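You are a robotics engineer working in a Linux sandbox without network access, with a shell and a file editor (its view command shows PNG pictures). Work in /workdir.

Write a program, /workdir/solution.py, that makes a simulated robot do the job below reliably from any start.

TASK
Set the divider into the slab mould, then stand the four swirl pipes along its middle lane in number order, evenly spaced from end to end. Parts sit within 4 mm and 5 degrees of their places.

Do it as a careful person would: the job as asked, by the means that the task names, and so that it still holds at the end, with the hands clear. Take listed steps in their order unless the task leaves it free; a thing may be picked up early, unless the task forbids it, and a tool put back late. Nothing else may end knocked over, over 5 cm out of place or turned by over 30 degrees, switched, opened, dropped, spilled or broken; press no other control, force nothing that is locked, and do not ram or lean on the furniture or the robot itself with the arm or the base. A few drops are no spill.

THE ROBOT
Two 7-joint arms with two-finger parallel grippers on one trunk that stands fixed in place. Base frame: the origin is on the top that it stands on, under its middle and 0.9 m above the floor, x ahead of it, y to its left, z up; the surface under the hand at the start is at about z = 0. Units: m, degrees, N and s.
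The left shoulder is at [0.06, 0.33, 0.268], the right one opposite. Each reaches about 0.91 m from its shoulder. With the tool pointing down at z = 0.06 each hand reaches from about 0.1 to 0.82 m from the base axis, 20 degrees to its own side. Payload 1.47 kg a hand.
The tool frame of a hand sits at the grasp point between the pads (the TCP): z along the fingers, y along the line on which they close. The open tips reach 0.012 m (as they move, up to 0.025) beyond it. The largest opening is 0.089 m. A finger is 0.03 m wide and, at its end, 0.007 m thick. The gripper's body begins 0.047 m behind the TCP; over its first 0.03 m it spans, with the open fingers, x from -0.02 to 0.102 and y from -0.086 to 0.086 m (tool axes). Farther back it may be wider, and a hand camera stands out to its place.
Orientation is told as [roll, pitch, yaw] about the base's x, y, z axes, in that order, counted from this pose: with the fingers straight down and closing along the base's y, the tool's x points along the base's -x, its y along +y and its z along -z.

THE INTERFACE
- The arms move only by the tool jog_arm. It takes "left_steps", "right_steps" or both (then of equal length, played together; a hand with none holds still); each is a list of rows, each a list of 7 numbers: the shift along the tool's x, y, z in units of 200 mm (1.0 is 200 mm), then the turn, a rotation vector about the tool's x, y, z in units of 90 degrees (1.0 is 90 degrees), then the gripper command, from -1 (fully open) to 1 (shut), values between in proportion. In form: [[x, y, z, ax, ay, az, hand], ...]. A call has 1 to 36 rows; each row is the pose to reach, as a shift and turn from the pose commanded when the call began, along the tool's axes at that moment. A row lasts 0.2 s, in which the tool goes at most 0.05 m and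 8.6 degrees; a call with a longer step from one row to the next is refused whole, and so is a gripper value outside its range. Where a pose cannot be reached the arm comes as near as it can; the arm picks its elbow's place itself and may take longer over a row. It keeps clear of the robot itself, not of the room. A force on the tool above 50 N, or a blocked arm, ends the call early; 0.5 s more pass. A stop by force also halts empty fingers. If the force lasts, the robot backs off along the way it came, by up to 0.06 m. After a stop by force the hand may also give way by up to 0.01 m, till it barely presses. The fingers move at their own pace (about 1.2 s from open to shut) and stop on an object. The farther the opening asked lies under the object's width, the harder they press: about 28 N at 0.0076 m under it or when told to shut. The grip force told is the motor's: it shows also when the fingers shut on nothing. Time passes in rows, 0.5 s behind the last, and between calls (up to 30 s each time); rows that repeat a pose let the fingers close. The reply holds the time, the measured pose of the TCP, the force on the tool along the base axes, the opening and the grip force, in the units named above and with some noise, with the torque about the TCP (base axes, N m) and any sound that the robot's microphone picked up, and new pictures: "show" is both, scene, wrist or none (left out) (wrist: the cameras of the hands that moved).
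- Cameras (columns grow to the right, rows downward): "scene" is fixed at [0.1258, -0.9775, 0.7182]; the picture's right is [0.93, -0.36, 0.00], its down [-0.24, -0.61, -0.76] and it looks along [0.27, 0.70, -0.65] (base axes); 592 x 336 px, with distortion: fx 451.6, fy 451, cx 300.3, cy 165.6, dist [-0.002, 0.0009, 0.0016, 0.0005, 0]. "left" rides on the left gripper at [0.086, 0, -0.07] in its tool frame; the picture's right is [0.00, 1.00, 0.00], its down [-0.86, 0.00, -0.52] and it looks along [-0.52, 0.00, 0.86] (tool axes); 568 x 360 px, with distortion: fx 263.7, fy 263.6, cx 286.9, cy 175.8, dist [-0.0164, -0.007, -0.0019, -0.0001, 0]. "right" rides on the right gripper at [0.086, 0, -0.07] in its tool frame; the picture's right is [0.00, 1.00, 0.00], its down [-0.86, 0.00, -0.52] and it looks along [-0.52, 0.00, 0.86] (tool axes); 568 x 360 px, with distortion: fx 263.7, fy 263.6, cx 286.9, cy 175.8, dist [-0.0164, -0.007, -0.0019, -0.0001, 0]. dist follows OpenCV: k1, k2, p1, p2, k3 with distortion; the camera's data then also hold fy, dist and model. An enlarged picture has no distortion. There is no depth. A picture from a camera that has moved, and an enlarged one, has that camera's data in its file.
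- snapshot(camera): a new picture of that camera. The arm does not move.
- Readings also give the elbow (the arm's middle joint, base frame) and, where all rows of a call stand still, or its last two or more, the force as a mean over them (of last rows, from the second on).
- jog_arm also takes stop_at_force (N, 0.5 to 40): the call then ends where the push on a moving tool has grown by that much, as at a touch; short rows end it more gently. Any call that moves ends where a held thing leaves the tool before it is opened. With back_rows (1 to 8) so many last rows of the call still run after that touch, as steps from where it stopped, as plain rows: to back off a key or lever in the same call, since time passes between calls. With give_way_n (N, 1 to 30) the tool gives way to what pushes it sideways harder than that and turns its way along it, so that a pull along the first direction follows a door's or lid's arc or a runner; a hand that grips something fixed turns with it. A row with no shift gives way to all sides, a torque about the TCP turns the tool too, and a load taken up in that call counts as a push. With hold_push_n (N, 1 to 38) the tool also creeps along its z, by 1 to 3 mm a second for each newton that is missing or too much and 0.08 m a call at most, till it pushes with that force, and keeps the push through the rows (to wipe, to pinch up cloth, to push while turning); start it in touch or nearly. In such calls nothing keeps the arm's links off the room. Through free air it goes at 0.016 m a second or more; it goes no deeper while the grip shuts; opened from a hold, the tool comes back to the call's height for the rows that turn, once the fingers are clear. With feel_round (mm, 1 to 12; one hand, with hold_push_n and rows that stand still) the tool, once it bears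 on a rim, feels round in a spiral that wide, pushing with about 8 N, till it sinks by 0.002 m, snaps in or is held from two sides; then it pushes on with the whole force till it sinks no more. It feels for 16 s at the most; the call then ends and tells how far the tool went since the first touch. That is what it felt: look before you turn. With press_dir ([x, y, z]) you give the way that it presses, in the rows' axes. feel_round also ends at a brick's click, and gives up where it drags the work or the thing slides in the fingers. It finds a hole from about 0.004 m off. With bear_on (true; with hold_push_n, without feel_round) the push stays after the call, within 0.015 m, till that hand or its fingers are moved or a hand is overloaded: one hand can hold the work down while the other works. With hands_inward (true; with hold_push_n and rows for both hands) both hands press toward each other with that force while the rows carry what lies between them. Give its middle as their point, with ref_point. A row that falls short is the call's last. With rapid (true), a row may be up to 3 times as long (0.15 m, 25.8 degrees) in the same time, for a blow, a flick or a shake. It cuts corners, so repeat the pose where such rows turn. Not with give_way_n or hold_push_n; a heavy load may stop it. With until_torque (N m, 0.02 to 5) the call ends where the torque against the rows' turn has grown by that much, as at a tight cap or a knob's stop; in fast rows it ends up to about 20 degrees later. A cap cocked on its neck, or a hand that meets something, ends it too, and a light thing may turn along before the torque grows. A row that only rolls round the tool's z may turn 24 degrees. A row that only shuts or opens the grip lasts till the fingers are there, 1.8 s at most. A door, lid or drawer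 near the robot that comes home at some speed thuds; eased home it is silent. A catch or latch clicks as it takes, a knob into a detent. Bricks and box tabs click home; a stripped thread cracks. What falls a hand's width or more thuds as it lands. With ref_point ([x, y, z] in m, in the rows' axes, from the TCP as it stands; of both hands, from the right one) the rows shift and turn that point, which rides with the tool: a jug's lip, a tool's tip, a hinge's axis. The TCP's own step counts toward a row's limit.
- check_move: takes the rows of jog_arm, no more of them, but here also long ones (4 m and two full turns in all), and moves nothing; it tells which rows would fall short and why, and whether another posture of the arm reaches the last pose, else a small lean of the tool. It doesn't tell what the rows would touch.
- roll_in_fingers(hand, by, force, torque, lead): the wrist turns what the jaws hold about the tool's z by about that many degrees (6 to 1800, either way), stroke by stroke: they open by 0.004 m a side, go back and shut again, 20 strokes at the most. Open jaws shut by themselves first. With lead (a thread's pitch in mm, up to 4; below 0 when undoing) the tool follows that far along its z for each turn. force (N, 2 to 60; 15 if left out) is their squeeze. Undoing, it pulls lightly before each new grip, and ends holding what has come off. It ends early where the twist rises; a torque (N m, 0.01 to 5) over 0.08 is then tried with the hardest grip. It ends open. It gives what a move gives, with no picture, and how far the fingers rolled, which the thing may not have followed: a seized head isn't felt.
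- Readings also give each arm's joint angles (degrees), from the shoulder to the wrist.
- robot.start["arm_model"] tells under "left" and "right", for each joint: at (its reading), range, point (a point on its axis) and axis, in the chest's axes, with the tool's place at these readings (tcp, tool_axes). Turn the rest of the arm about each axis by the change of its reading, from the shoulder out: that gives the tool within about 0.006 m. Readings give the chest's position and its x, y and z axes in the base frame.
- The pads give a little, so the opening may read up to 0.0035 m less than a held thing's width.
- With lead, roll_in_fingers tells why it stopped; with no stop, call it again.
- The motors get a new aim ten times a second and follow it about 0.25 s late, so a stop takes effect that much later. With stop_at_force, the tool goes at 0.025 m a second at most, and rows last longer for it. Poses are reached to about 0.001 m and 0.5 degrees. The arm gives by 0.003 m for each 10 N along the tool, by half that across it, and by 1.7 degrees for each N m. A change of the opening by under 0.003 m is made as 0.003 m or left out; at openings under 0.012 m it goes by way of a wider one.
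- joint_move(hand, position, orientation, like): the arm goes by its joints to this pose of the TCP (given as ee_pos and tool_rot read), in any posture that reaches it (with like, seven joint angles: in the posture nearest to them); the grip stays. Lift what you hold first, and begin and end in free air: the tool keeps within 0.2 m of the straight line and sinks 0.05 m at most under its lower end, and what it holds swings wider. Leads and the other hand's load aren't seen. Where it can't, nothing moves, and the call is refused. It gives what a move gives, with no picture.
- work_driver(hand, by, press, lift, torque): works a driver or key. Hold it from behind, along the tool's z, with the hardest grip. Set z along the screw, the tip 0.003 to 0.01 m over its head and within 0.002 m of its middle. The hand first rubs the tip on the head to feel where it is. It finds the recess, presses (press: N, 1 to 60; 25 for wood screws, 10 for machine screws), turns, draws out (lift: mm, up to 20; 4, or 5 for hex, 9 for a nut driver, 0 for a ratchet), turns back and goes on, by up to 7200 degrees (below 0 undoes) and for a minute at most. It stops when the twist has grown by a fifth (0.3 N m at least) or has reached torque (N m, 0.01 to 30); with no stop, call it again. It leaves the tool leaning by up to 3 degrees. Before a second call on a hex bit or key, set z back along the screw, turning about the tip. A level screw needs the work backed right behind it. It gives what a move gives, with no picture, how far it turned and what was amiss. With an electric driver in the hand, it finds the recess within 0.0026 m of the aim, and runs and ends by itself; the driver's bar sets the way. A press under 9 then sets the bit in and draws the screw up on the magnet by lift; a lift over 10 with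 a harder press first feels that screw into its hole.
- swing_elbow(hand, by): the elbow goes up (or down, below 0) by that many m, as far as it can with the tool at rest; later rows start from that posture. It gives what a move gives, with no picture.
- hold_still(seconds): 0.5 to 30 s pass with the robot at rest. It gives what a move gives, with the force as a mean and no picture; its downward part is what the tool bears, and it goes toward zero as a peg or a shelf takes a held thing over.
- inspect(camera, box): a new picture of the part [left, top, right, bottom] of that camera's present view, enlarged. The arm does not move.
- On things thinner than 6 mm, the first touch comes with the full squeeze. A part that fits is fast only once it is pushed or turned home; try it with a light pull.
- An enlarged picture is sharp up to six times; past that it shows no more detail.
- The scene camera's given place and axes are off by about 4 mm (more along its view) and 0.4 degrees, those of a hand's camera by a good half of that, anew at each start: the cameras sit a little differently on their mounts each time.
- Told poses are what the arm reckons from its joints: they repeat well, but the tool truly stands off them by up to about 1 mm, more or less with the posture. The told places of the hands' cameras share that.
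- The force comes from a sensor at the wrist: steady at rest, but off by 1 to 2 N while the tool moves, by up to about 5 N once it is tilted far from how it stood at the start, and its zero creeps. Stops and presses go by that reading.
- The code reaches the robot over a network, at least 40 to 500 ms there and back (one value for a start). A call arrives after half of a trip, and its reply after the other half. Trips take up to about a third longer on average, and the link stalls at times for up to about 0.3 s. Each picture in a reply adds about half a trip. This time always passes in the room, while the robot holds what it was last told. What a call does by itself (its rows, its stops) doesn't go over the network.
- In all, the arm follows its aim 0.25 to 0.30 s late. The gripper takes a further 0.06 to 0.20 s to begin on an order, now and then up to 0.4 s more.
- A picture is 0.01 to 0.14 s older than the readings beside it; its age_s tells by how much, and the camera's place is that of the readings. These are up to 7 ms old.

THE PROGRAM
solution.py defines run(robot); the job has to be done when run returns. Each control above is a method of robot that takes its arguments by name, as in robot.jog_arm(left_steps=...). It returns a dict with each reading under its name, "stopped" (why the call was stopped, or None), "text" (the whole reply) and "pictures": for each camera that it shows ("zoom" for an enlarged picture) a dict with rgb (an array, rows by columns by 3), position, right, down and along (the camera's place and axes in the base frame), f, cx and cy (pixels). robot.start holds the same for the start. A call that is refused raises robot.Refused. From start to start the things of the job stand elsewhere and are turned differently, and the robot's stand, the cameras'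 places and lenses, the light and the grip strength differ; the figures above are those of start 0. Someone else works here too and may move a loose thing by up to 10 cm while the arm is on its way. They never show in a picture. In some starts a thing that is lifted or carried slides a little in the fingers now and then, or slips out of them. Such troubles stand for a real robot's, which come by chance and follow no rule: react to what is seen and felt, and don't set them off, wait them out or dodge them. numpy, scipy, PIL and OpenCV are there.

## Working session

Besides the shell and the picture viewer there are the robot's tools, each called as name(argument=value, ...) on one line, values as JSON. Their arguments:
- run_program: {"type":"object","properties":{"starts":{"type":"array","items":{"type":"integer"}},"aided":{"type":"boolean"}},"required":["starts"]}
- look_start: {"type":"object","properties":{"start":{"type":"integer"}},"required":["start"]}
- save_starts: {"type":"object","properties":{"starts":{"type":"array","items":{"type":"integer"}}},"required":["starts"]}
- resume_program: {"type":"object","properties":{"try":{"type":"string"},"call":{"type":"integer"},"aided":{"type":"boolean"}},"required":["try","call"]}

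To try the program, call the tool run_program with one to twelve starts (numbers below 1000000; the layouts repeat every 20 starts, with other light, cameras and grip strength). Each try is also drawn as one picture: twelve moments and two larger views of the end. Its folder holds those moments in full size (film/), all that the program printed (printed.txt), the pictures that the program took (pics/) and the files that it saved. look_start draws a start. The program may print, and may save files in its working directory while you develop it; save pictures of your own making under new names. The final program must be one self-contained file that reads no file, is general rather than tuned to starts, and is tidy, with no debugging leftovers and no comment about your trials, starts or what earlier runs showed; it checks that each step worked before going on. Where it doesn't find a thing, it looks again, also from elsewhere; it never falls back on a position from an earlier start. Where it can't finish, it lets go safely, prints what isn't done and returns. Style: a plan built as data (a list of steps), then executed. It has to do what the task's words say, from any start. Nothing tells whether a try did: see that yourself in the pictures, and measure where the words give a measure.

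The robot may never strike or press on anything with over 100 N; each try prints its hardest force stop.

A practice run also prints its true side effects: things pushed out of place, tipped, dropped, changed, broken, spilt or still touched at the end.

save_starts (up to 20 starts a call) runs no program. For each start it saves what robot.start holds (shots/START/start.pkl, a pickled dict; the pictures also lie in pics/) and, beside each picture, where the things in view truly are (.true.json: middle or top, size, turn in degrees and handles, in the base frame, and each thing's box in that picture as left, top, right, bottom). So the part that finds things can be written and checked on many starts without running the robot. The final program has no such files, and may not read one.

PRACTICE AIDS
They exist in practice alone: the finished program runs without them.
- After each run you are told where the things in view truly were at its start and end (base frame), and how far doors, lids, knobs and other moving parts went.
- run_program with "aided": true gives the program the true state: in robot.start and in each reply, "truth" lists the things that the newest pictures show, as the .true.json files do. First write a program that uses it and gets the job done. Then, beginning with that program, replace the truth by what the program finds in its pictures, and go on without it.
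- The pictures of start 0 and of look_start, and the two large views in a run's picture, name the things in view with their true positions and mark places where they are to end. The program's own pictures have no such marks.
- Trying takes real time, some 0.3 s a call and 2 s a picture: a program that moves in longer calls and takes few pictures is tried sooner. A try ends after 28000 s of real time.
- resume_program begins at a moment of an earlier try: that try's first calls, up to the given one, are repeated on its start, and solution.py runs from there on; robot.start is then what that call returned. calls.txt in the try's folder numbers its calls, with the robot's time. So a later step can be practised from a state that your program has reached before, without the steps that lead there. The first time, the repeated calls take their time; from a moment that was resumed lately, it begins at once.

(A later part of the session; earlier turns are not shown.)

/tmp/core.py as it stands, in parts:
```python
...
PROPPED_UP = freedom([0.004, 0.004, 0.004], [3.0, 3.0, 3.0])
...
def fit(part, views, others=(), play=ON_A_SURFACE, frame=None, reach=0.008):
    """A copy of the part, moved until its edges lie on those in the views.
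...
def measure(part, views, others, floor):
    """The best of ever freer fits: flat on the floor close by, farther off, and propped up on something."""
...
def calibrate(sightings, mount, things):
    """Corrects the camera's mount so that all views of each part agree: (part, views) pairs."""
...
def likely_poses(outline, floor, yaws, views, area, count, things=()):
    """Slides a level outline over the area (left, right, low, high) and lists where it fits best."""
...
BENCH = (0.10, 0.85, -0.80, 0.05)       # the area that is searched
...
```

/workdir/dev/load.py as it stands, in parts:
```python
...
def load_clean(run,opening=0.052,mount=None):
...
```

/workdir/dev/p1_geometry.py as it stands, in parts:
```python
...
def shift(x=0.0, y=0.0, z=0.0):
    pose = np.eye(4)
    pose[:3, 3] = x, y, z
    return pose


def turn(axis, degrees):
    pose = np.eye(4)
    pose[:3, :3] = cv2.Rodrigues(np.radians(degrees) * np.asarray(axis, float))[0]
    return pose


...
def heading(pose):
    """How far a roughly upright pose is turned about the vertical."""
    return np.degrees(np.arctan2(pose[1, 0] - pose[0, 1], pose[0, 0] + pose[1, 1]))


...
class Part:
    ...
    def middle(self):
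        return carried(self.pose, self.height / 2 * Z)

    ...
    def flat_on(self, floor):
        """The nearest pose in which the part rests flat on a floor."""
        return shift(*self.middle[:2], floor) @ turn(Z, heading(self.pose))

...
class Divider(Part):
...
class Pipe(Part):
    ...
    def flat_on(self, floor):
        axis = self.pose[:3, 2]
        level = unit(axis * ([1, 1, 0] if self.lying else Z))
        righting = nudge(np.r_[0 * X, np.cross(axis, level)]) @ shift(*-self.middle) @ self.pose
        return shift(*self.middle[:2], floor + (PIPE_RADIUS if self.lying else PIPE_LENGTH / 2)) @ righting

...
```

```bash
cd /workdir && cat dev/p4_job.py
```

```text
# ---------------------------------------------------------------- the job

BENCH = (0.10, 0.85, -0.80, 0.05)       # the area that is searched
LOOKOUTS = [(0.40, -0.60), (0.48, -0.36), (0.30, -0.40), (0.58, -0.50), (0.45, -0.15)]
NUMBERS = (1, 2, 3, 4)
CARRY_HEIGHT = 0.155                    # of a carried thing's lowest point
SECOND_TRIES = 0.001 * np.array([(0, 0), (1.5, 0), (-1.5, 0), (0, 1.5), (0, -1.5), (3, 0), (-3, 0)])
TOUCH = 4.0                             # newtons that end a careful move

# Where the tool takes a part, in the part's frame.
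OVER_BOTH_WALLS = tool_pose([0.0, 0.0, 0.068], 0)
FROM_ABOVE = tool_pose([0.0, 0.0, PIPE_LENGTH + 0.002], 0)
ASLANT = tool_pose([-0.010, 0.0, PIPE_LENGTH - 0.02], 0, -45)
WHILE_LYING = [turn(Y, -90) @ tool_pose([along, 0.0, 0.009], side, pitch)
               for pitch in (0, 20) for along in (0.055, 0.035, 0.075, 0.018, 0.092) for side in (0, 180)]


def lookout(spot):
    return viewpoint([*spot[:2], 0.46], 90, 22)


def overview(part, quarter_turns=0):
    """The tool pose for a close look down on the mould or the divider."""
    yaw = (heading(part.pose) + 90 * quarter_turns - 30) % 360 + 30
    return viewpoint(carried(shift(*part.middle[:2], 0.34) @ turn(Z, yaw), -0.07 * X), min(yaw, 280), 12)


class Job:
    """What is known about the parts, and the actions that the plan is made of."""

    def __init__(self, robot):
        self.robot = robot
        self.hand = Hand(robot, "right", mid_yaw=150.0)
        self.mould = self.divider = self.jug = None
        self.pipes = []
        self.held = self.hold = self.taken_from = None
        self.free_patch = None          # the bench where the divider stood
        self.pipe_places = []           # where pipes were last seen before they were lost
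        self.bumps = []                 # grasps on the way to which the hand touched something
        self.picks = self.vain_searches = 0

    def others(self, part=None):
        return [thing for thing in (self.mould, self.divider, self.jug, *self.pipes) if thing not in (None, part)]

    def floor_under(self, point):
        inside = np.abs(carried(inverse(self.mould.pose), point)[:2]) < MOULD_INSIDE
        return MOULD_FLOOR if inside.all() else 0.0

    # ------------------------------------------------------------ finding the mould and the divider

    def look_from(self, tool, around=None):
        self.hand.travel(tool)
        return self.hand.look(around)

    def confirm(self, part, view=None):
        """Measures a part afresh where it was last seen; False if it is not there."""
        floor = 0.0 if part is self.mould else self.floor_under(part.middle)
        fitted = measure(part, [view or self.hand.look(part.cloud())], self.others(part), floor)
        if fitted.support > part.sure:
            part.pose = fitted.pose
        return fitted.support > part.sure

    def search(self, part, views, hiding=()):
        """The best fit of a part anywhere on the bench; the divider may also stand in the mould."""
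        floors = (0.0, MOULD_FLOOR) if part is self.divider else (0.0,)
        fits = [measure(part.at(pose), views, hiding, floor) for floor in floors
                for pose in likely_poses(part.outline, floor, part.yaws, views, BENCH, 4, hiding)
                if part is not self.divider or self.floor_under(pose[:3, 3]) == floor]
        return max(fits, key=support_of, default=part)

    def locate(self, part):
        """Looks down on the mould or the divider, and searches the bench if it has been moved."""
        if self.confirm(part, self.look_from(overview(part), part.cloud())):
            return
        for spot in (part.middle, *LOOKOUTS):
            found = self.search(part, [self.look_from(lookout(spot))])
            if found.support > part.sure / 2:
                part.pose = found.pose
                if self.confirm(part, self.look_from(overview(part), part.cloud())):
                    return
        raise Setback(f"the {part.name} is not to be seen")

    def survey(self):
        """Finds the mould and the divider, and corrects the camera's mount on views from three sides."""
        self.mould = self.divider = None
        views = [self.look_from(lookout(LOOKOUTS[0]))]
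        for spot in LOOKOUTS[1:]:
            views.append(self.look_from(lookout(spot)))
            parts = [self.search(kind(np.eye(4)), views) for kind in (Mould, Divider)]
            if all(part.support > part.sure / 2 for part in parts):
                break
        else:
            raise Setback("they are not to be seen")
        sightings = []
        for part, sides in zip(parts, ((0, 1, 2), (2, 1, 0))):
            part.pose = part.flat_on(0.0)
            close = [self.look_from(overview(part, side), part.cloud()) for side in sides]
            close = [view for view in close if fit(part, [view]).support > part.sure / 2]
            if len(close) < 2:
                raise Setback(f"a closer look does not show the {part.name}")
            sightings.append((part, close))
        calibrate([(part, views + close) for part, close in sightings], self.hand.mount, parts)
        if any(fit(part, close, play=UNMOVED, reach=0.002).support < part.sure for part, close in sightings):
            raise Setback("the views from different sides do not agree")
        self.mould, self.divider = parts
        self.free_patch = self.divider.pose
        jug = self.search(Jug(np.eye(4)), views + [view for _, close in sightings for view in close], parts)
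        self.jug = jug if jug.support > jug.sure else None

    # ------------------------------------------------------------ finding and reading the pipes

    def pipe_candidates(self, view):
        """Fits of standing pipes, then of lying ones; a fallen pipe's foot is the end nearer its old place."""
        for floor in (0.0, MOULD_FLOOR):
            for pose in likely_poses(Pipe.outline, floor, [0.0], [view], BENCH, 6, self.others()):
                if self.floor_under(pose[:3, 3]) == floor:
                    yield fit(Pipe(pose), [view], self.others())
        for pose in likely_poses(Pipe.lying_outline, 0.0, np.arange(0.0, 180.0, 5.0), [view], BENCH, 12,
                                 self.others()):
            ends = [carried(pose, end * PIPE_LENGTH / 2 * X) for end in (-1, 1)]
            if any(self.floor_under(end) for end in ends):
                continue
            gaps = [min((np.hypot(*(end - place)[:2]) for place in self.pipe_places), default=0) for end in ends]
            lying = lying_at(pose[:3, 3], heading(pose) + 180 * (gaps[0] > gaps[1]))
            yield max((fit(Pipe(lying @ shift(z=along)), [view], self.others())
                       for along in np.linspace(-0.016, 0.016, 5)), key=support_of)

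    def find_pipes(self):
        """Looks for the pipes that are not accounted for, and reads their numbers.

        Each search that leaves one missing moves the lookouts, so that glare and cover fall elsewhere.
        """
        aside = carried(turn(Z, 137 * self.vain_searches), 0.06 * bool(self.vain_searches) * -Y)[:2]
        for spot in LOOKOUTS[1:] + LOOKOUTS[:1]:
            if len(self.pipes) == len(NUMBERS):
                break
            view, known = self.look_from(lookout(spot + aside)), len(self.pipes)
            for pipe in self.pipe_candidates(view):
                is_new = all(np.linalg.norm(pipe.middle - other.middle) > 0.035 for other in self.pipes)
                if is_new and pipe.support > pipe.sure / 2 and self.confirm(pipe):
                    self.pipes.append(pipe)
                if len(self.pipes) == len(NUMBERS):
                    break
            for pipe in self.pipes[known:]:
                if not self.walk_round(pipe):
                    self.pipes.remove(pipe)
        self.vain_searches += len(self.pipes) < len(NUMBERS)

    def reading_poses(self, pipe):
        """Tool poses round a standing pipe, each the one that shows most of the wall not yet seen."""
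        upright = shift(*pipe.middle - PIPE_LENGTH / 2 * Z)
        wall = circle(PIPE_RADIUS, DIGIT_BAND[0], angles=np.arange(0, 360, 15)).points
        unseen = 1.5 - unit(wall[:, :2]) @ unit(pipe.middle[:2] - SHOULDER[:2])
        options = []
        for distance, yaw in itertools.product((0.17, 0.11), range(0, 360, 20)):
            eye = carried(shift(*pipe.middle[:2], 0.28) @ turn(Z, yaw), -distance * X)
            tool = viewpoint(eye, np.clip((yaw + 20) % 360 - 20, 45, 275))
            shown = faces(wall, eye - upright[:3, 3], 60)
            for thing in self.others(pipe):
                shown &= ~thing.hides(eye, carried(upright, wall))
            if comfortable(tool):
                options.append((tool, shown & np.roll(shown, 1) & np.roll(shown, -1)))
        for _ in range(min(len(options), 7)):
            tool, shown = options.pop(np.argmax([unseen @ shown for _, shown in options]))
            unseen[shown] *= 0.1
            yield tool

    def walk_round(self, pipe):
        """Looks at a pipe from one side after another till its number shows; False if no pipe is there."""
        is_there = False
        for count, tool in enumerate(self.reading_poses(pipe), 1):
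            view = self.look_from(tool, pipe.cloud())
            if self.confirm(pipe, view):
                is_there = True
                read_number(pipe, view, self.others(pipe))
            if pipe.number or count >= 3 and (pipe.lying or not is_there):
                break
        return is_there

    def pipe_numbered(self, number):
        """The pipe with this number, upright; pipes are searched for and stood up as needed."""
        for _ in range(2 * len(NUMBERS)):
            if all(pipe.number != number for pipe in self.pipes):
                self.find_pipes()
            matching = [pipe for pipe in self.pipes if pipe.number == number]
            unread = [pipe for pipe in self.pipes if not pipe.number]
            fallen = [pipe for pipe in matching or unread if lean(pipe.pose) > 45]
            if fallen:
                self.stand_up(fallen[0])
            elif len(matching) == 1:
                return matching[0]
            elif not matching and len({pipe.number for pipe in self.pipes}) == len(NUMBERS):
                unread[0].number = number
            else:
                break
        raise Setback("it is not to be found")

    # ------------------------------------------------------------ moving a part

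    def best(self, part, options, tool_for):
        """The first of the options that is in reach, clear of the other parts and unlike those that bumped."""
        points = np.vstack([thing.cloud() for thing in self.others(part)])

        def room(tool):
            close = points[np.linalg.norm(points - tool[:3, 3], axis=1) < 0.3]
            return min(clearance(tool, part.opening, close) / 0.004, 1.0) if len(close) else 1.0

        def merit(option):
            tool = tool_for(option)
            bumps = sum(max(0.0, abs(bump[:3, 1] @ tool[:3, 1]) - 0.7) for bump in self.bumps
                        if apart(bump, tool)[0] < 0.012)
            return room(tool) - 3 * bumps - (not comfortable(tool)) / 2

        choice = max(options, key=merit, default=None)
        if choice is None or room(tool_for(choice)) < 0.2:
            raise Setback(f"the hand has no room at the {part.name}")
        return choice

    def pick(self, part, grasp):
        """Comes down on a part by sight and touch, and grips it."""
        hand = self.hand
        hand.travel(raised(part.pose @ grasp, TRAVEL_HEIGHT))
        hand.set_opening(part.opening)
        for least_height in (part.cloud()[:, 2].max() + 0.03, 0.0):
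            if not self.confirm(part):
                self.pipes = [pipe for pipe in self.pipes if pipe is not part]
                raise Setback(f"the {part.name} is no longer where it was")
            goal = part.pose @ grasp
            if hand.feel(raised(goal, max(goal[2, 3], least_height)), TOUCH):
                self.bumps.append(goal)
                raise Setback("the hand touched something on its way down")
        if not near(hand.pose, goal, 0.003, 3.0):
            self.bumps.append(goal)
            raise Setback(f"the hand does not reach the {part.name}")
        self.picks += 1
        self.held, self.taken_from, self.hold = part, part.pose, inverse(hand.pose) @ part.pose
        hand.grip(part.width)

    def watch(self, base=None):
        """Measures how far the held part has slid in the fingers, and checks that its base is still there."""
        part, tool = self.held, self.hand.pose
        part.pose = tool @ self.hold
        views = [self.hand.look(), self.hand.look(part.cloud())]
        pads = shift(*tool[:3, 3]) @ turn(Z, heading(tool @ FINGERS_DOWN))
        best = part.at(part.pose)
        best.support = 0.75 * part.sure
        for slide in np.arange(0.0, 0.045, 0.004):
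            fitted = fit(part.at(shift(z=-slide) @ part.pose), views, self.others(part), IN_THE_FINGERS, pads, 0.005)
            best = max(best, fitted, key=support_of)
            if best.support > CLEAR_FIT:
                break
        part.pose, self.hold = best.pose, inverse(tool) @ best.pose
        if base and fit(base, views, self.others(base), UNMOVED, reach=0.002).support < base.sure / 2:
            raise Setback(f"the {base.name} is no longer where it was")

    def carry(self, place):
        """Lifts the held part clear of everything and brings it over a place."""
        def lifted(pose):
            return shift(z=CARRY_HEIGHT - self.held.at(pose).cloud()[:, 2].min()) @ pose @ inverse(self.hold)

        self.hand.rise(lifted(self.held.pose)[2, 3], step=0.012)
        self.watch()
        self.hand.rise(max(lifted(self.held.pose)[2, 3], lifted(place)[2, 3]), step=0.012)
        self.hand.move(lifted(place), step=0.025)

    def put(self, place, base=None, rim=0.0):
        """Lowers the held part to its place, past the rim of a base if there is one, and lets go."""
        def wanted(above):
            return shift(z=above) @ place @ shift(*aside)

        def lower(above):
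            return self.hand.feel(wanted(above) @ inverse(self.hold), TOUCH)

        def line_up(above, base):
            for _ in range(3):
                touched = lower(above)
                self.watch(base)
                if touched or near(self.hand.aim @ self.hold, wanted(above), 0.0007, 0.7):
                    break
            return near(self.held.pose, wanted(above), 0.002, 2.0)

        aside = (0.0, 0.0)
        self.carry(wanted(0.0))
        for aside in SECOND_TRIES:
            if line_up(rim + 0.016, base):
                if line_up(0.003, None) or near(self.held.pose, wanted(0.0), 0.002, 2.0):
                    lower(-0.0015)
                    self.let_go(wanted(0.0))
                    return
            self.hand.rise((wanted(rim + 0.016) @ inverse(self.hold))[2, 3], step=0.012)
        raise Setback(f"the {self.held.name} does not go into its place")

    def let_go(self, pose):
        self.hand.set_opening(self.held.opening)
        self.held.pose, self.held = pose, None
        self.hand.rise(TRAVEL_HEIGHT, step=0.02)

    def recover(self):
        """Puts back what is held, raises the hand, lets things settle and forgets the loose pipes."""
        lost = self.held
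        with contextlib.suppress(Setback, self.robot.Refused):
            if self.hand.holding:
                self.put(self.taken_from)
        with contextlib.suppress(Setback, self.robot.Refused):
            if self.hand.holding:
                self.hand.feel(shift(z=-CARRY_HEIGHT) @ self.hand.aim, TOUCH)
        with contextlib.suppress(Setback, self.robot.Refused):
            if self.held:
                self.let_go(self.taken_from)
            self.hand.rise(TRAVEL_HEIGHT, step=0.02)
            self.robot.hold_still(seconds=2.0)
        self.pipe_places += [pipe.middle for pipe in self.pipes if not pipe.lying]
        self.pipes = [pipe for pipe in self.pipes if pipe is not lost and self.floor_under(pipe.middle)]

    # ------------------------------------------------------------ standing a fallen pipe up

    def free_place(self, pipe, pose_at, yaws):
        """A pose in the free patch at which the hand can hold the pipe aslant."""
        spots = carried(self.free_patch, np.array([*itertools.product((0, 0.04, -0.04), (0, 0.03, -0.03), [0])]))
        spots = [spot for spot in spots
                 if all(np.hypot(*(spot - other.middle)[:2]) > 0.1 for other in self.pipes if other is not pipe)]
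        return self.best(pipe, [pose_at(spot, yaw) for spot in spots for yaw in yaws], lambda pose: pose @ ASLANT)

    def stand_up(self, pipe):
        """Lays a pipe in the free patch with its top end outward, and tips it upright from there."""
        outward = (255, 270, 240, 225)
        if not pipe.lying:
            foot = pipe.middle * [1, 1, 0]
            pipe.pose = self.best(pipe, [shift(*foot) @ turn(Z, yaw) for yaw in (90, 270, 60, 240, 120, 210)],
                                  lambda pose: pose @ ASLANT)
            place = self.free_place(pipe, lying_at, outward)
            self.pick(pipe, ASLANT)
            self.put(place)
            pipe.pose = upended(pipe.pose)

        pipe.pose = lying_at(pipe.middle, pointing(pipe.pose))
        place = self.free_place(pipe, lying_at, outward)
        if not near(pipe.pose, place, 0.03, 20):
            self.pick(pipe, self.best(pipe, WHILE_LYING, lambda grasp: pipe.pose @ grasp))
            self.put(place)

        place = self.free_place(pipe, lambda spot, yaw: shift(*spot) @ turn(Z, yaw), (270, 240, 90, 60, 120))
        self.pick(pipe, ASLANT)
        self.put(place)
        self.pipes.remove(pipe)

    # ------------------------------------------------------------ the steps

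    @property
    def seat(self):
        return self.mould.pose @ shift(z=MOULD_FLOOR)

    def slot(self, number):
        """A pipe's place: the middle of its equal share of the lane, number 1 on the left.

        The divider has some play in the mould; the place is reckoned halfway between the two.
        """
        return blend(self.seat, self.divider.pose, 0.5) @ shift(x=LANE[0] * (1 - (2 * number - 1) / len(NUMBERS)))

    def park_left_hand(self):
        left = Hand(self.robot, "left", mid_yaw=0.0)
        goal = tool_pose([0.35, 0.25, 0.40], 0)
        left.move(goal)
        if apart(left.pose, goal)[0] > 0.05:
            raise Setback("the left hand did not get there")

    def divider_seated(self):
        self.locate(self.mould)
        self.locate(self.divider)
        if self.seat[:3, 0] @ self.divider.pose[:3, 0] < 0:
            self.divider.pose = self.divider.pose @ turn(Z, 180)
        return near(self.divider.pose, self.seat, 0.004, 2.5)

    def set_divider(self):
        if self.divider_seated():
            return
        if any(self.floor_under(pipe.middle) for pipe in self.pipes):
            raise Setback("it seems out of place, but pipes stand in it")
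        self.pick(self.divider, OVER_BOTH_WALLS)
        self.put(self.seat, self.mould, MOULD_RIM - MOULD_FLOOR)
        if not self.divider_seated():
            raise Setback("it does not sit on the mould's floor")

    def pipe_placed(self, pipe):
        if not self.divider_seated():
            raise Setback("the divider is not in the mould")
        if not self.floor_under(pipe.middle):
            return False
        if not self.confirm(pipe):
            self.pipes.remove(pipe)
            raise Setback("it is not seen standing in the lane")
        return np.linalg.norm(pipe.middle - pipe.at(self.slot(pipe.number)).middle) < 0.0025 and lean(pipe.pose) < 3

    def stand_pipe(self, number):
        """The fingers close across the lane; where they can, they leave the number facing the robot."""
        pipe = self.pipe_numbered(number)
        if self.pipe_placed(pipe):
            return
        grasps = [(spin, turn(Z, side) @ FROM_ABOVE @ turn(Y, pitch))
                  for pitch in (0, 20) for spin in sorted(range(-90, 90, 5), key=abs) for side in (0, 180)]
        spin, grasp = self.best(pipe, grasps, lambda option: pipe.pose @ turn(Z, option[0]) @ option[1])
        pipe.pose = pipe.pose @ turn(Z, spin)
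        self.pick(pipe, grasp)
        self.put(self.slot(number), self.divider, PLATE_HEIGHT)
        if not self.pipe_placed(pipe):
            raise Setback("it stands beside its place")

    def withdraw(self):
        self.hand.travel(self.hand.home)
        if apart(self.hand.pose, self.hand.home)[0] > 0.05:
            raise Setback("the hand did not get there")


# ---------------------------------------------------------------- the plan

Step = namedtuple("Step", "what action arguments vital")

PREPARATION = [
    Step("move the left hand aside", Job.park_left_hand, (), True),
    Step("find the mould and the divider", Job.survey, (), True),
]
WORK = [
    Step("set the divider into the mould", Job.set_divider, (), True),
    *[Step(f"stand pipe {number} in the middle lane", Job.stand_pipe, (number,), False) for number in NUMBERS],
]
FINISH = [
    Step("take the hand clear", Job.withdraw, (), False),
]
ATTEMPTS, PASSES = 8, 3


def attempt(job, step):
    for _ in range(ATTEMPTS):
        try:
            step.action(job, *step.arguments)
            return True
        except (Setback, job.robot.Refused) as reason:
            print(f"{step.what}: {reason}")
            job.recover()
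    return False


def execute(job, steps):
    """Takes the steps in their order and returns those that are not done."""
    undone = []
    for index, step in enumerate(steps):
        if not attempt(job, step):
            undone.append(step)
            if step.vital:
                return undone + steps[index + 1:]
    return undone


def run(robot):
    job = Job(robot)
    undone = execute(job, PREPARATION)
    if undone:
        undone += WORK
    else:
        for _ in range(PASSES):         # a step leaves alone what it finds done, so the last pass only checks
            picks = job.picks
            undone = execute(job, WORK)
            if job.picks == picks or any(step.vital for step in undone):
                break
    undone += execute(job, FINISH)
    print("Not done: " + "; ".join(step.what for step in undone) if undone else "Done.")
```

```bash
cd /workdir && cat dev/load.py dev/t24.py build.sh; ls dev; ls runs/027_start219/pics | head -150
```

```text
import os
os.environ['OMP_NUM_THREADS']=os.environ['OPENBLAS_NUM_THREADS']='1'
import pickle, numpy as np, sys, cv2
cv2.setNumThreads(1)
here=os.path.dirname(__file__)
src=''.join(open(os.path.join(here,f)).read()+'\n' for f in sorted(os.listdir(here)) if f.startswith('p') and f[1].isdigit())
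exec(compile(src,'core','exec'))
open('/tmp/core.py','w').write(src)
def pose_of(r,side='right'):
    p=shift(*r[side+'_ee_pos']); p[:3,:3]=Rotation.from_euler('xyz',r[side+'_tool_rot'],degrees=True).as_matrix(); return p@FINGERS_DOWN
def load(path):
    start,log=pickle.load(open(path+'/log.pkl','rb'))
    mount=np.zeros(6); out=[]; last=start
    for name,k,r in log:
        if 'right_ee_pos' in r: last=r
        if name=='inspect':
            v=View(r['pictures']['zoom'],pose_of(last),last['right_grip_width'],mount); v.rgb=r['pictures']['zoom']['rgb']; v.truth=r.get('truth'); out.append(v)
    return start,out,mount
def tr(start,name): return [t for t in start['truth'] if t['name']==name]
def draw(view,parts,others=(),scale=1,fingers=False):
    im=cv2.resize(view.rgb,None,fx=scale,fy=scale,interpolation=cv2.INTER_CUBIC).copy()
    for part in parts:
        e=part.edges(carried(inverse(part.pose),view.eye)); P=carried(part.pose,e.points)
        sh=view.shows(P,[*parts,*others]); px=view.project(P)[0]
        for p,s in zip(px,sh):
            if s: cv2.circle(im,tuple(np.round((p+0.5)*scale-0.5).astype(int)),1,(255,0,0),-1)
    if fingers:
        for lo,hi in finger_boxes(view.opening):
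            c=np.array(list(itertools.product(*zip(lo,hi)))); px=view.project(carried(view.tool,c))[0]*scale
            for i in range(8):
                for j in range(i):
                    if bin(i^j).count('1')==1: cv2.line(im,tuple(np.clip(px[i],-5000,5000).astype(int)),tuple(np.clip(px[j],-5000,5000).astype(int)),(0,255,0),1)
    return im
def sheet(ims,cols,path,scale=1):
    from PIL import Image
    h=max(i.shape[0] for i in ims); w=max(i.shape[1] for i in ims); rows=-(-len(ims)//cols)
    S=np.zeros((rows*h,cols*w,3),np.uint8)
    for k,i in enumerate(ims): S[k//cols*h:k//cols*h+i.shape[0],k%cols*w:k%cols*w+i.shape[1]]=i
    if scale!=1: S=cv2.resize(S,None,fx=scale,fy=scale,interpolation=cv2.INTER_AREA)
    Image.fromarray(S).save(path)
KINDS={'mould':Mould,'divider':Divider,'pipe':Pipe,'jug':Jug}
class Lazy(dict):
    last=(None,None)
    def __getitem__(s,n):
        if s.last[0]!=n:
            r,pose,op,m=dict.__getitem__(s,n)
            v=View(r['pictures']['zoom'],pose,op,m); v.rgb=r['pictures']['zoom']['rgb']; v.truth=r.get('truth'); s.last=(n,v)
        return s.last[1]
def load_run(path):
    start,log=pickle.load(open(path+'/log.pkl','rb')); fits=pickle.load(open(path+'/fits.pkl','rb'))
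    views=Lazy(); last=start
    for n,(name,k,r) in enumerate(log,1):
        if 'right_ee_pos' in r: last=r
        if name=='inspect':
            m=[f[7] for f in fits if f[0]>=n]
            views[n]=(r,pose_of(last),last['right_grip_width'],(m[0] if m else fits[-1][7]).copy())
    return start,log,fits,views
def load_clean(run,opening=0.052,mount=None):
    import glob, json
    from PIL import Image
    files=sorted(glob.glob('runs/%s/pics/*_zoom.png'%run),key=lambda f:int(os.path.basename(f).split('_')[0]))
    calls=[int(l.split()[0]) for l in open('runs/%s/calls.txt'%run) if 'inspect' in l]
    by=dict(zip(calls,files)); mount=np.zeros(6) if mount is None else mount
    def get(n,opening=opening):
        j=json.load(open(by[n][:-3]+'json')); j['rgb']=np.array(Image.open(by[n]).convert('RGB'))
        cam=np.column_stack([j['right'],j['down'],j['along']]); ct=np.column_stack([Y,np.cross(CAMERA_LOOKS,Y),CAMERA_LOOKS])
        tool=np.eye(4); tool[:3,:3]=Rotation.from_matrix(cam@ct.T).as_matrix(); tool[:3,3]=j['position']-tool[:3,:3]@CAMERA_AT
        v=View(j,tool,opening,mount); v.rgb=j['rgb']; return v
    return get,calls
from load import *
import glob, json
from PIL import Image
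run=sys.argv[1]; sc=float(sys.argv[2]); cols=int(sys.argv[3]); ims=[]
files=sorted(glob.glob('runs/%s/pics/*_zoom.png'%run),key=lambda f:int(os.path.basename(f).split('_')[0]))
calls=[int(l.split()[0]) for l in open('runs/%s/calls.txt'%run) if 'inspect' in l]
by=dict(zip(calls,files))
for a in sys.argv[4:]:
    im=np.array(Image.open(by[int(a)]).convert('RGB')); im=cv2.resize(im,None,fx=sc,fy=sc,interpolation=cv2.INTER_AREA).copy()
    j=json.load(open(by[int(a)][:-3]+'json'))
    cv2.putText(im,a+' '+str(np.round(j['position'],2).tolist()),(5,16),0,0.5,(255,0,255),1); ims.append(im)
sheet(ims,cols,'tmp/a.png'); print(len(files),len(calls))
#!/bin/bash
# ./build.sh [rec [scenario]]
cd /workdir
python3 - "$@" <<'PY'
import sys,re
parts=[open('dev/'+f).read().strip('\n') for f in ('p1_geometry.py','p2_vision.py','p3_arm.py','p4_job.py')]
s=re.sub(r'\n{4,}','\n\n\n','\n\n\n'.join(parts))+'\n'
for a in sys.argv[1:]: s+=open('dev/'+a+'.py').read()
compile(s,'solution.py','exec'); open('solution.py','w').write(s); print(s.count('\n'),'lines')
PY
aided.py
brief.py
collect.py
drop.py
drop1.py
ev.py
ev2.py
flip.py
geo.py
load.py
lycases.py
m1.py
mk_lift.sh
mont.py
motion.py
noise.py
p1_geometry.py
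p2_vision.py
p3_arm.py
p4_job.py
polar.py
rec.py
show.py
stats.py
sup.py
t1.py
t10.py
t11.py
t12.py
t13.py
t14.py
t15.py
t16.py
t17.py
t18.py
t19.py
t2.py
t20.py
t21.py
t22.py
t23.py
t24.py
t25.py
t26.py
t27.py
t28.py
t29.py
t3.py
t30.py
t31.py
t32.py
t4.py
t5.py
t6.py
t7.py
t8.py
t9.py
000_left.json
000_left.png
000_right.json
000_right.png
000_scene.json
000_scene.png
004_zoom.json
004_zoom.png
006_zoom.json
006_zoom.png
009_zoom.json
009_zoom.png
011_zoom.json
011_zoom.png
014_zoom.json
014_zoom.png
024_zoom.json
024_zoom.png
026_zoom.json
026_zoom.png
029_zoom.json
029_zoom.png
032_zoom.json
032_zoom.png
034_zoom.json
034_zoom.png
036_zoom.json
036_zoom.png
039_zoom.json
039_zoom.png
049_zoom.json
049_zoom.png
052_zoom.json
052_zoom.png
054_zoom.json
054_zoom.png
057_zoom.json
057_zoom.png
059_zoom.json
059_zoom.png
062_zoom.json
062_zoom.png
064_zoom.json
064_zoom.png
067_zoom.json
067_zoom.png
070_zoom.json
070_zoom.png
072_zoom.json
072_zoom.png
075_zoom.json
075_zoom.png
077_zoom.json
077_zoom.png
080_zoom.json
080_zoom.png
083_zoom.json
083_zoom.png
086_zoom.json
086_zoom.png
092_zoom.json
092_zoom.png
095_zoom.json
095_zoom.png
097_zoom.json
097_zoom.png
099_zoom.json
099_zoom.png
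102_zoom.json
102_zoom.png
104_zoom.json
104_zoom.png
107_zoom.json
107_zoom.png
109_zoom.json
109_zoom.png
113_zoom.json
113_zoom.png
115_zoom.json
115_zoom.png
117_zoom.json
117_zoom.png
119_zoom.json
119_zoom.png
122_zoom.json
122_zoom.png
124_zoom.json
124_zoom.png
126_zoom.json
126_zoom.png
129_zoom.json
129_zoom.png
131_zoom.json
131_zoom.png
133_zoom.json
133_zoom.png
136_zoom.json
136_zoom.png
142_zoom.json
142_zoom.png
145_zoom.json
145_zoom.png
151_zoom.json
151_zoom.png
157_zoom.json
157_zoom.png
159_zoom.json
159_zoom.png
161_zoom.json
161_zoom.png
164_zoom.json
164_zoom.png
166_zoom.json
166_zoom.png
168_zoom.json
168_zoom.png
171_zoom.json
171_zoom.png
173_zoom.json
173_zoom.png
175_zoom.json
175_zoom.png
179_zoom.json
179_zoom.png
181_zoom.json
181_zoom.png
183_zoom.json
183_zoom.png
185_zoom.json
185_zoom.png
187_zoom.json
187_zoom.png
189_zoom.json
189_zoom.png
192_zoom.json
192_zoom.png
194_zoom.json
194_zoom.png
196_zoom.json
196_zoom.png
198_zoom.json
198_zoom.png
201_zoom.json
201_zoom.png
204_zoom.json
204_zoom.png
206_zoom.json
206_zoom.png
208_zoom.json
208_zoom.png
```

```bash
cd /workdir && python3 dev/t24.py 027_start219 0.8 3 28 30 37 39 41 43 45 47 49
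```

```text
93 93
```

View /workdir/tmp/a.png

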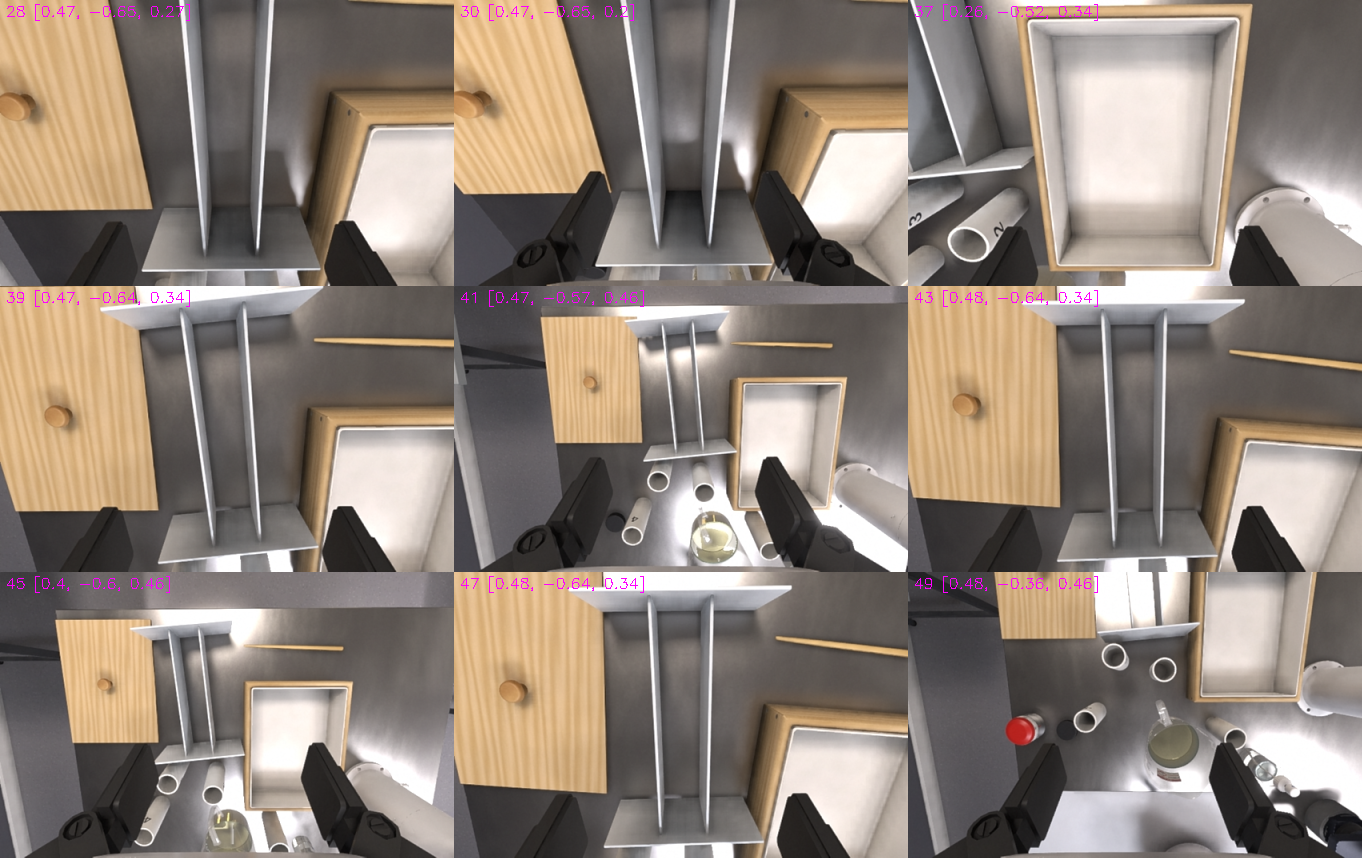

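```bash
cd /workdir && cat > dev/t33.py <<'EOF'
from load import *
get,calls=load_clean('027_start219',opening=0.089)
# redo calibration as the survey does
mount=get(3).mount
views=[get(3),get(5)]
def search(kind):
    fits=[measure(kind(p),views,(),0.0) for p in likely_poses(kind.outline,0.0,kind.yaws,views,BENCH,4)]
    return max(fits,key=support_of)
parts=[search(Mould),search(Divider)]
for p in parts: p.pose=p.flat_on(0.0); print(p.name,p.pose[:3,3].round(4),heading(p.pose),p.support)
calibrate([(parts[0],views+[get(n) for n in (7,9,11)]),(parts[1],views+[get(n) for n in (18,20,22)])],mount,parts)
print(mount)
pickle.dump((mount,[p.pose for p in parts]),open('tmp/c219.pkl','wb'))
mould,div=parts
def show(t,p):
    e=Rotation.from_matrix((turn(Z,-heading(p.pose))@p.pose)[:3,:3]).as_rotvec(degrees=True)
    print('  ',t,p.middle.round(4),'yaw %.1f'%heading(p.pose),'tilt',e[:2].round(1),'sup %.2f'%p.support)
for n in (26,39,41,43,45,47,51,55):
    v=get(n); print(n)
    flat=Divider(shift(0.474,-0.567,0)@turn(Z,95)) if n>30 else div
    b=fit(fit(flat,[v],[mould]),[v],[mould],reach=0.003); show('flat',b)
    p=b
    for k in range(4):
        p=fit(p,[v],[mould],PROPPED_UP,reach=0.008 if k==0 else 0.004); show('prop%d'%k,p)
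EOF
python3 dev/t33.py
```

```text
mould [ 0.266  -0.4535  0.    ] 89.40702168618313 0.5460632405859668
divider [ 0.4693 -0.5665  0.    ] 90.11554371774895 0.5073828051411751
[ 0.00122099 -0.0001168  -0.00511455 -0.0043169  -0.00691523  0.00760716]
26
   flat [ 0.4713 -0.5659  0.05  ] yaw 89.9 tilt [-0.  0.] sup 0.77
   prop0 [ 0.4713 -0.566   0.0508] yaw 89.9 tilt [-0.   0.6] sup 0.77
   prop1 [ 0.4713 -0.566   0.0509] yaw 89.9 tilt [-0.   0.7] sup 0.77
   prop2 [ 0.4713 -0.566   0.0509] yaw 89.9 tilt [-0.   0.7] sup 0.77
   prop3 [ 0.4713 -0.566   0.0509] yaw 89.9 tilt [-0.   0.7] sup 0.77
39
   flat [ 0.4722 -0.5683  0.05  ] yaw 94.8 tilt [ 0. -0.] sup 0.42
   prop0 [ 0.4731 -0.5677  0.0538] yaw 95.0 tilt [-1.8  0.5] sup 0.76
   prop1 [ 0.4731 -0.5677  0.054 ] yaw 95.0 tilt [-1.8  0.6] sup 0.76
   prop2 [ 0.4731 -0.5677  0.054 ] yaw 95.0 tilt [-1.8  0.7] sup 0.76
   prop3 [ 0.4731 -0.5677  0.054 ] yaw 95.0 tilt [-1.8  0.7] sup 0.76
41
   flat [ 0.472  -0.5684  0.05  ] yaw 95.0 tilt [-0. -0.] sup 0.70
   prop0 [ 0.473  -0.5678  0.0531] yaw 94.8 tilt [-1.6 -2.6] sup 0.78
   prop1 [ 0.473  -0.5677  0.0536] yaw 94.8 tilt [-1.7 -3.8] sup 0.78
   prop2 [ 0.473  -0.5676  0.0539] yaw 94.8 tilt [-1.7 -4.3] sup 0.78
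   prop3 [ 0.473  -0.5676  0.054 ] yaw 94.8 tilt [-1.7 -4.5] sup 0.78
43
   flat [ 0.4719 -0.5682  0.05  ] yaw 94.8 tilt [ 0. -0.] sup 0.45
   prop0 [ 0.473  -0.5677  0.0537] yaw 95.0 tilt [-1.8  0.5] sup 0.77
   prop1 [ 0.473  -0.5678  0.0539] yaw 95.0 tilt [-1.9  0.7] sup 0.77
   prop2 [ 0.473  -0.5678  0.0539] yaw 95.0 tilt [-1.9  0.7] sup 0.77
   prop3 [ 0.473  -0.5678  0.0539] yaw 95.0 tilt [-1.9  0.7] sup 0.77
45
   flat [ 0.4726 -0.5684  0.05  ] yaw 94.9 tilt [-0. -0.] sup 0.73
   prop0 [ 0.4737 -0.5681  0.0527] yaw 94.9 tilt [-2.7  0. ] sup 0.81
   prop1 [ 0.4738 -0.5681  0.0527] yaw 94.9 tilt [-2.9  0. ] sup 0.81
   prop2 [ 0.4738 -0.5681  0.0528] yaw 94.9 tilt [-2.9  0.1] sup 0.81
   prop3 [ 0.4738 -0.5681  0.0527] yaw 94.9 tilt [-2.9  0.1] sup 0.81
47
   flat [ 0.4721 -0.5682  0.05  ] yaw 94.9 tilt [ 0. -0.] sup 0.45
   prop0 [ 0.4731 -0.5677  0.0536] yaw 95.0 tilt [-1.8  0.3] sup 0.78
   prop1 [ 0.4731 -0.5677  0.0538] yaw 95.0 tilt [-1.8  0.5] sup 0.78
   prop2 [ 0.4731 -0.5678  0.0539] yaw 95.0 tilt [-1.8  0.5] sup 0.78
   prop3 [ 0.4731 -0.5678  0.0539] yaw 95.0 tilt [-1.8  0.5] sup 0.78
51
   flat [ 0.4731 -0.5702  0.05  ] yaw 94.7 tilt [-0. -0.] sup 0.94
   prop0 [ 0.4725 -0.5695  0.0544] yaw 94.8 tilt [-2.3 -0.1] sup 0.94
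   prop1 [ 0.4713 -0.5695  0.0566] yaw 94.7 tilt [-1.9  0.1] sup 0.95
   prop2 [ 0.4702 -0.5695  0.0585] yaw 94.6 tilt [-1.2  0.3] sup 0.94
   prop3 [ 0.469  -0.5696  0.0604] yaw 94.5 tilt [-0.6  0.5] sup 0.94
55
   flat [ 0.4712 -0.5668  0.05  ] yaw 95.0 tilt [ 0. -0.] sup 0.95
   prop0 [ 0.4725 -0.567   0.0529] yaw 94.8 tilt [-0.8 -0.4] sup 0.95
   prop1 [ 0.4738 -0.5672  0.0552] yaw 94.7 tilt [-1.9 -0.8] sup 0.95
   prop2 [ 0.475  -0.5673  0.0575] yaw 94.6 tilt [-2.9 -1.1] sup 0.95
   prop3 [ 0.4762 -0.5675  0.0596] yaw 94.5 tilt [-3.7 -1.3] sup 0.95
```

```bash
cd /workdir && ls runs/*/fits.pkl | wc -l && ls runs/*/fits.pkl | tr '\n' ' ' && cat dev/rec.py && nproc && cp solution.py tmp/solution_027.py
```

```text
79
runs/009_start0/fits.pkl runs/010_start0/fits.pkl runs/011_start0/fits.pkl runs/012_start1/fits.pkl runs/012_start10/fits.pkl runs/012_start11/fits.pkl runs/012_start19/fits.pkl runs/012_start2/fits.pkl runs/012_start3/fits.pkl runs/012_start4/fits.pkl runs/012_start5/fits.pkl runs/012_start6/fits.pkl runs/012_start7/fits.pkl runs/012_start8/fits.pkl runs/012_start9/fits.pkl runs/013_start1/fits.pkl runs/013_start10/fits.pkl runs/013_start11/fits.pkl runs/013_start12/fits.pkl runs/013_start13/fits.pkl runs/013_start14/fits.pkl runs/013_start19/fits.pkl runs/013_start2/fits.pkl runs/013_start3/fits.pkl runs/013_start5/fits.pkl runs/013_start6/fits.pkl runs/013_start8/fits.pkl runs/014_start15/fits.pkl runs/014_start16/fits.pkl runs/014_start17/fits.pkl runs/014_start18/fits.pkl runs/015_start18/fits.pkl runs/015_start23/fits.pkl runs/015_start24/fits.pkl runs/015_start25/fits.pkl runs/015_start26/fits.pkl runs/015_start27/fits.pkl runs/016_start18/fits.pkl runs/016_start23/fits.pkl runs/017_start101/fits.pkl runs/017_start102/fits.pkl runs/017_start103/fits.pkl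 runs/017_start104/fits.pkl runs/017_start105/fits.pkl runs/017_start106/fits.pkl runs/017_start107/fits.pkl runs/017_start108/fits.pkl runs/017_start109/fits.pkl runs/017_start110/fits.pkl runs/017_start111/fits.pkl runs/017_start112/fits.pkl runs/018_start107/fits.pkl runs/018_start113/fits.pkl runs/018_start114/fits.pkl runs/018_start115/fits.pkl runs/018_start116/fits.pkl runs/018_start117/fits.pkl runs/018_start118/fits.pkl runs/018_start119/fits.pkl runs/018_start120/fits.pkl runs/018_start121/fits.pkl runs/018_start122/fits.pkl runs/018_start123/fits.pkl runs/019_start25/fits.pkl runs/019_start26/fits.pkl runs/019_start27/fits.pkl runs/020_start26/fits.pkl runs/020_start27/fits.pkl runs/020_start28/fits.pkl runs/020_start29/fits.pkl runs/020_start30/fits.pkl runs/020_start31/fits.pkl runs/022_start204/fits.pkl runs/022_start209/fits.pkl runs/026_start32/fits.pkl runs/026_start33/fits.pkl runs/026_start34/fits.pkl runs/026_start35/fits.pkl runs/026_start36/fits.pkl 

# ---- development wrapper
import pickle as _pickle, traceback as _tb, time as _time
_LOG = open('trace.txt', 'w')
_STATE = dict(truth=None, clock=0.0, n=0)
def _say(*a): print('[%3d %6.1f]' % (_STATE['n'], _STATE['clock']), *a, file=_LOG, flush=True)
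class _Rec:
    def __init__(s, robot):
        s._r = robot; s.start = robot.start; s.Refused = robot.Refused; s.log = []
    def __getattr__(s, name):
        def call(**k):
            r = getattr(s._r, name)(**k); s.log.append((name, k, r)); _STATE['n'] += 1
            _STATE['clock'] = r.get('clock', _STATE['clock'])
            if r.get('pictures'): _STATE['truth'] = r.get('truth')
            if r.get('stopped'): _say('STOP', r['stopped'][:70], r.get('right_ee_pos'), r.get('right_wrist_force'))
            if 'sound' in r.get('text', '').lower() or 'thud' in r.get('text', ''): _say('SOUND', r['text'][-150:].replace('\n', ' '))
            return r
        return call
def _err(part):
    names = {'mould': 'slab mould', 'divider': 'mould divider', 'pipe': 'swirl pipe', 'jug': 'lye jug'}
    c = [t for t in _STATE['truth'] or () if t['name'] == names[part.name]]
    if not c: return ''
    t = min(c, key=lambda t: np.linalg.norm(part.middle - t['centre']))
    return 'err %s tilt %.1f/%s' % (np.round((part.middle - t['centre']) * 1000, 1), lean(part.pose), t['tilt']) + (
        ' yaw %.1f' % (wrapped(2 * (heading(part.pose) - t['yaw'])) / 2) if part.name != 'pipe' else '')
_fit = fit
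def fit(part, views, others=(), play=ON_A_SURFACE, frame=None, reach=0.008):
    import sys
    f = _fit(part, views, others, play, frame, reach)
    who = sys._getframe(1).f_code.co_name + '<' + sys._getframe(2).f_code.co_name
    if who.startswith('measure'): return f
    _say('  fit', who, part.name, np.round(f.middle, 4), 'lying' * bool(getattr(f, 'lying', 0)), 'sup %.2f moved %.1f' % (f.support, 1000 * np.linalg.norm(f.middle - part.middle)), _err(f))
    _FITS.append((_STATE['n'], who, part.name, part.pose, f.pose, f.support, [(o.name, o.pose) for o in others], views[0].mount.copy()))
    return f
_FITS = []
_measure = measure
def measure(part, views, others, floor):
    import sys
    f = _measure(part, views, others, floor)
    who = sys._getframe(1).f_code.co_name + '<' + sys._getframe(2).f_code.co_name
    _say('  fit', who, part.name, np.round(f.middle, 4), ('lying %.0f' % pointing(f.pose)) * bool(getattr(f, 'lying', 0)), 'sup %.2f moved %.1f' % (f.support, 1000 * np.linalg.norm(f.middle - part.middle)), _err(f))
    _FITS.append((_STATE['n'], who, part.name, part.pose, f.pose, f.support, [(o.name, o.pose) for o in others], views[0].mount.copy()))
    return f
def _wrap(cls, name):
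    f = getattr(cls, name)
    def g(self, *a, **k):
        _say(name, *[getattr(x, 'name', '') for x in a], *[x for x in a if isinstance(x, int)])
        return f(self, *a, **k)
    setattr(cls, name, g)
for _n in ('pick', 'put', 'let_go', 'recover', 'locate', 'find_pipes', 'stand_up', 'pipe_numbered'): _wrap(Job, _n)
_read = read_number
def read_number(pipe, view, things):
    _read(pipe, view, things); _say('  read', np.round(pipe.middle, 3), pipe.number, 'yaw %.0f lean %.0f' % (heading(pipe.pose), lean(pipe.pose)))
_run = run
def run(robot):
    rec = _Rec(robot); t0 = _time.process_time()
    try:
        _run(rec)
    except Exception:
        print(_tb.format_exc()[-900:])
    print('clock %.0f cpu %.0f calls %d' % (_STATE['clock'], _time.process_time() - t0, _STATE['n']))
    _pickle.dump((robot.start, rec.log), open('log.pkl', 'wb')); _pickle.dump(_FITS, open('fits.pkl', 'wb'))
2
```

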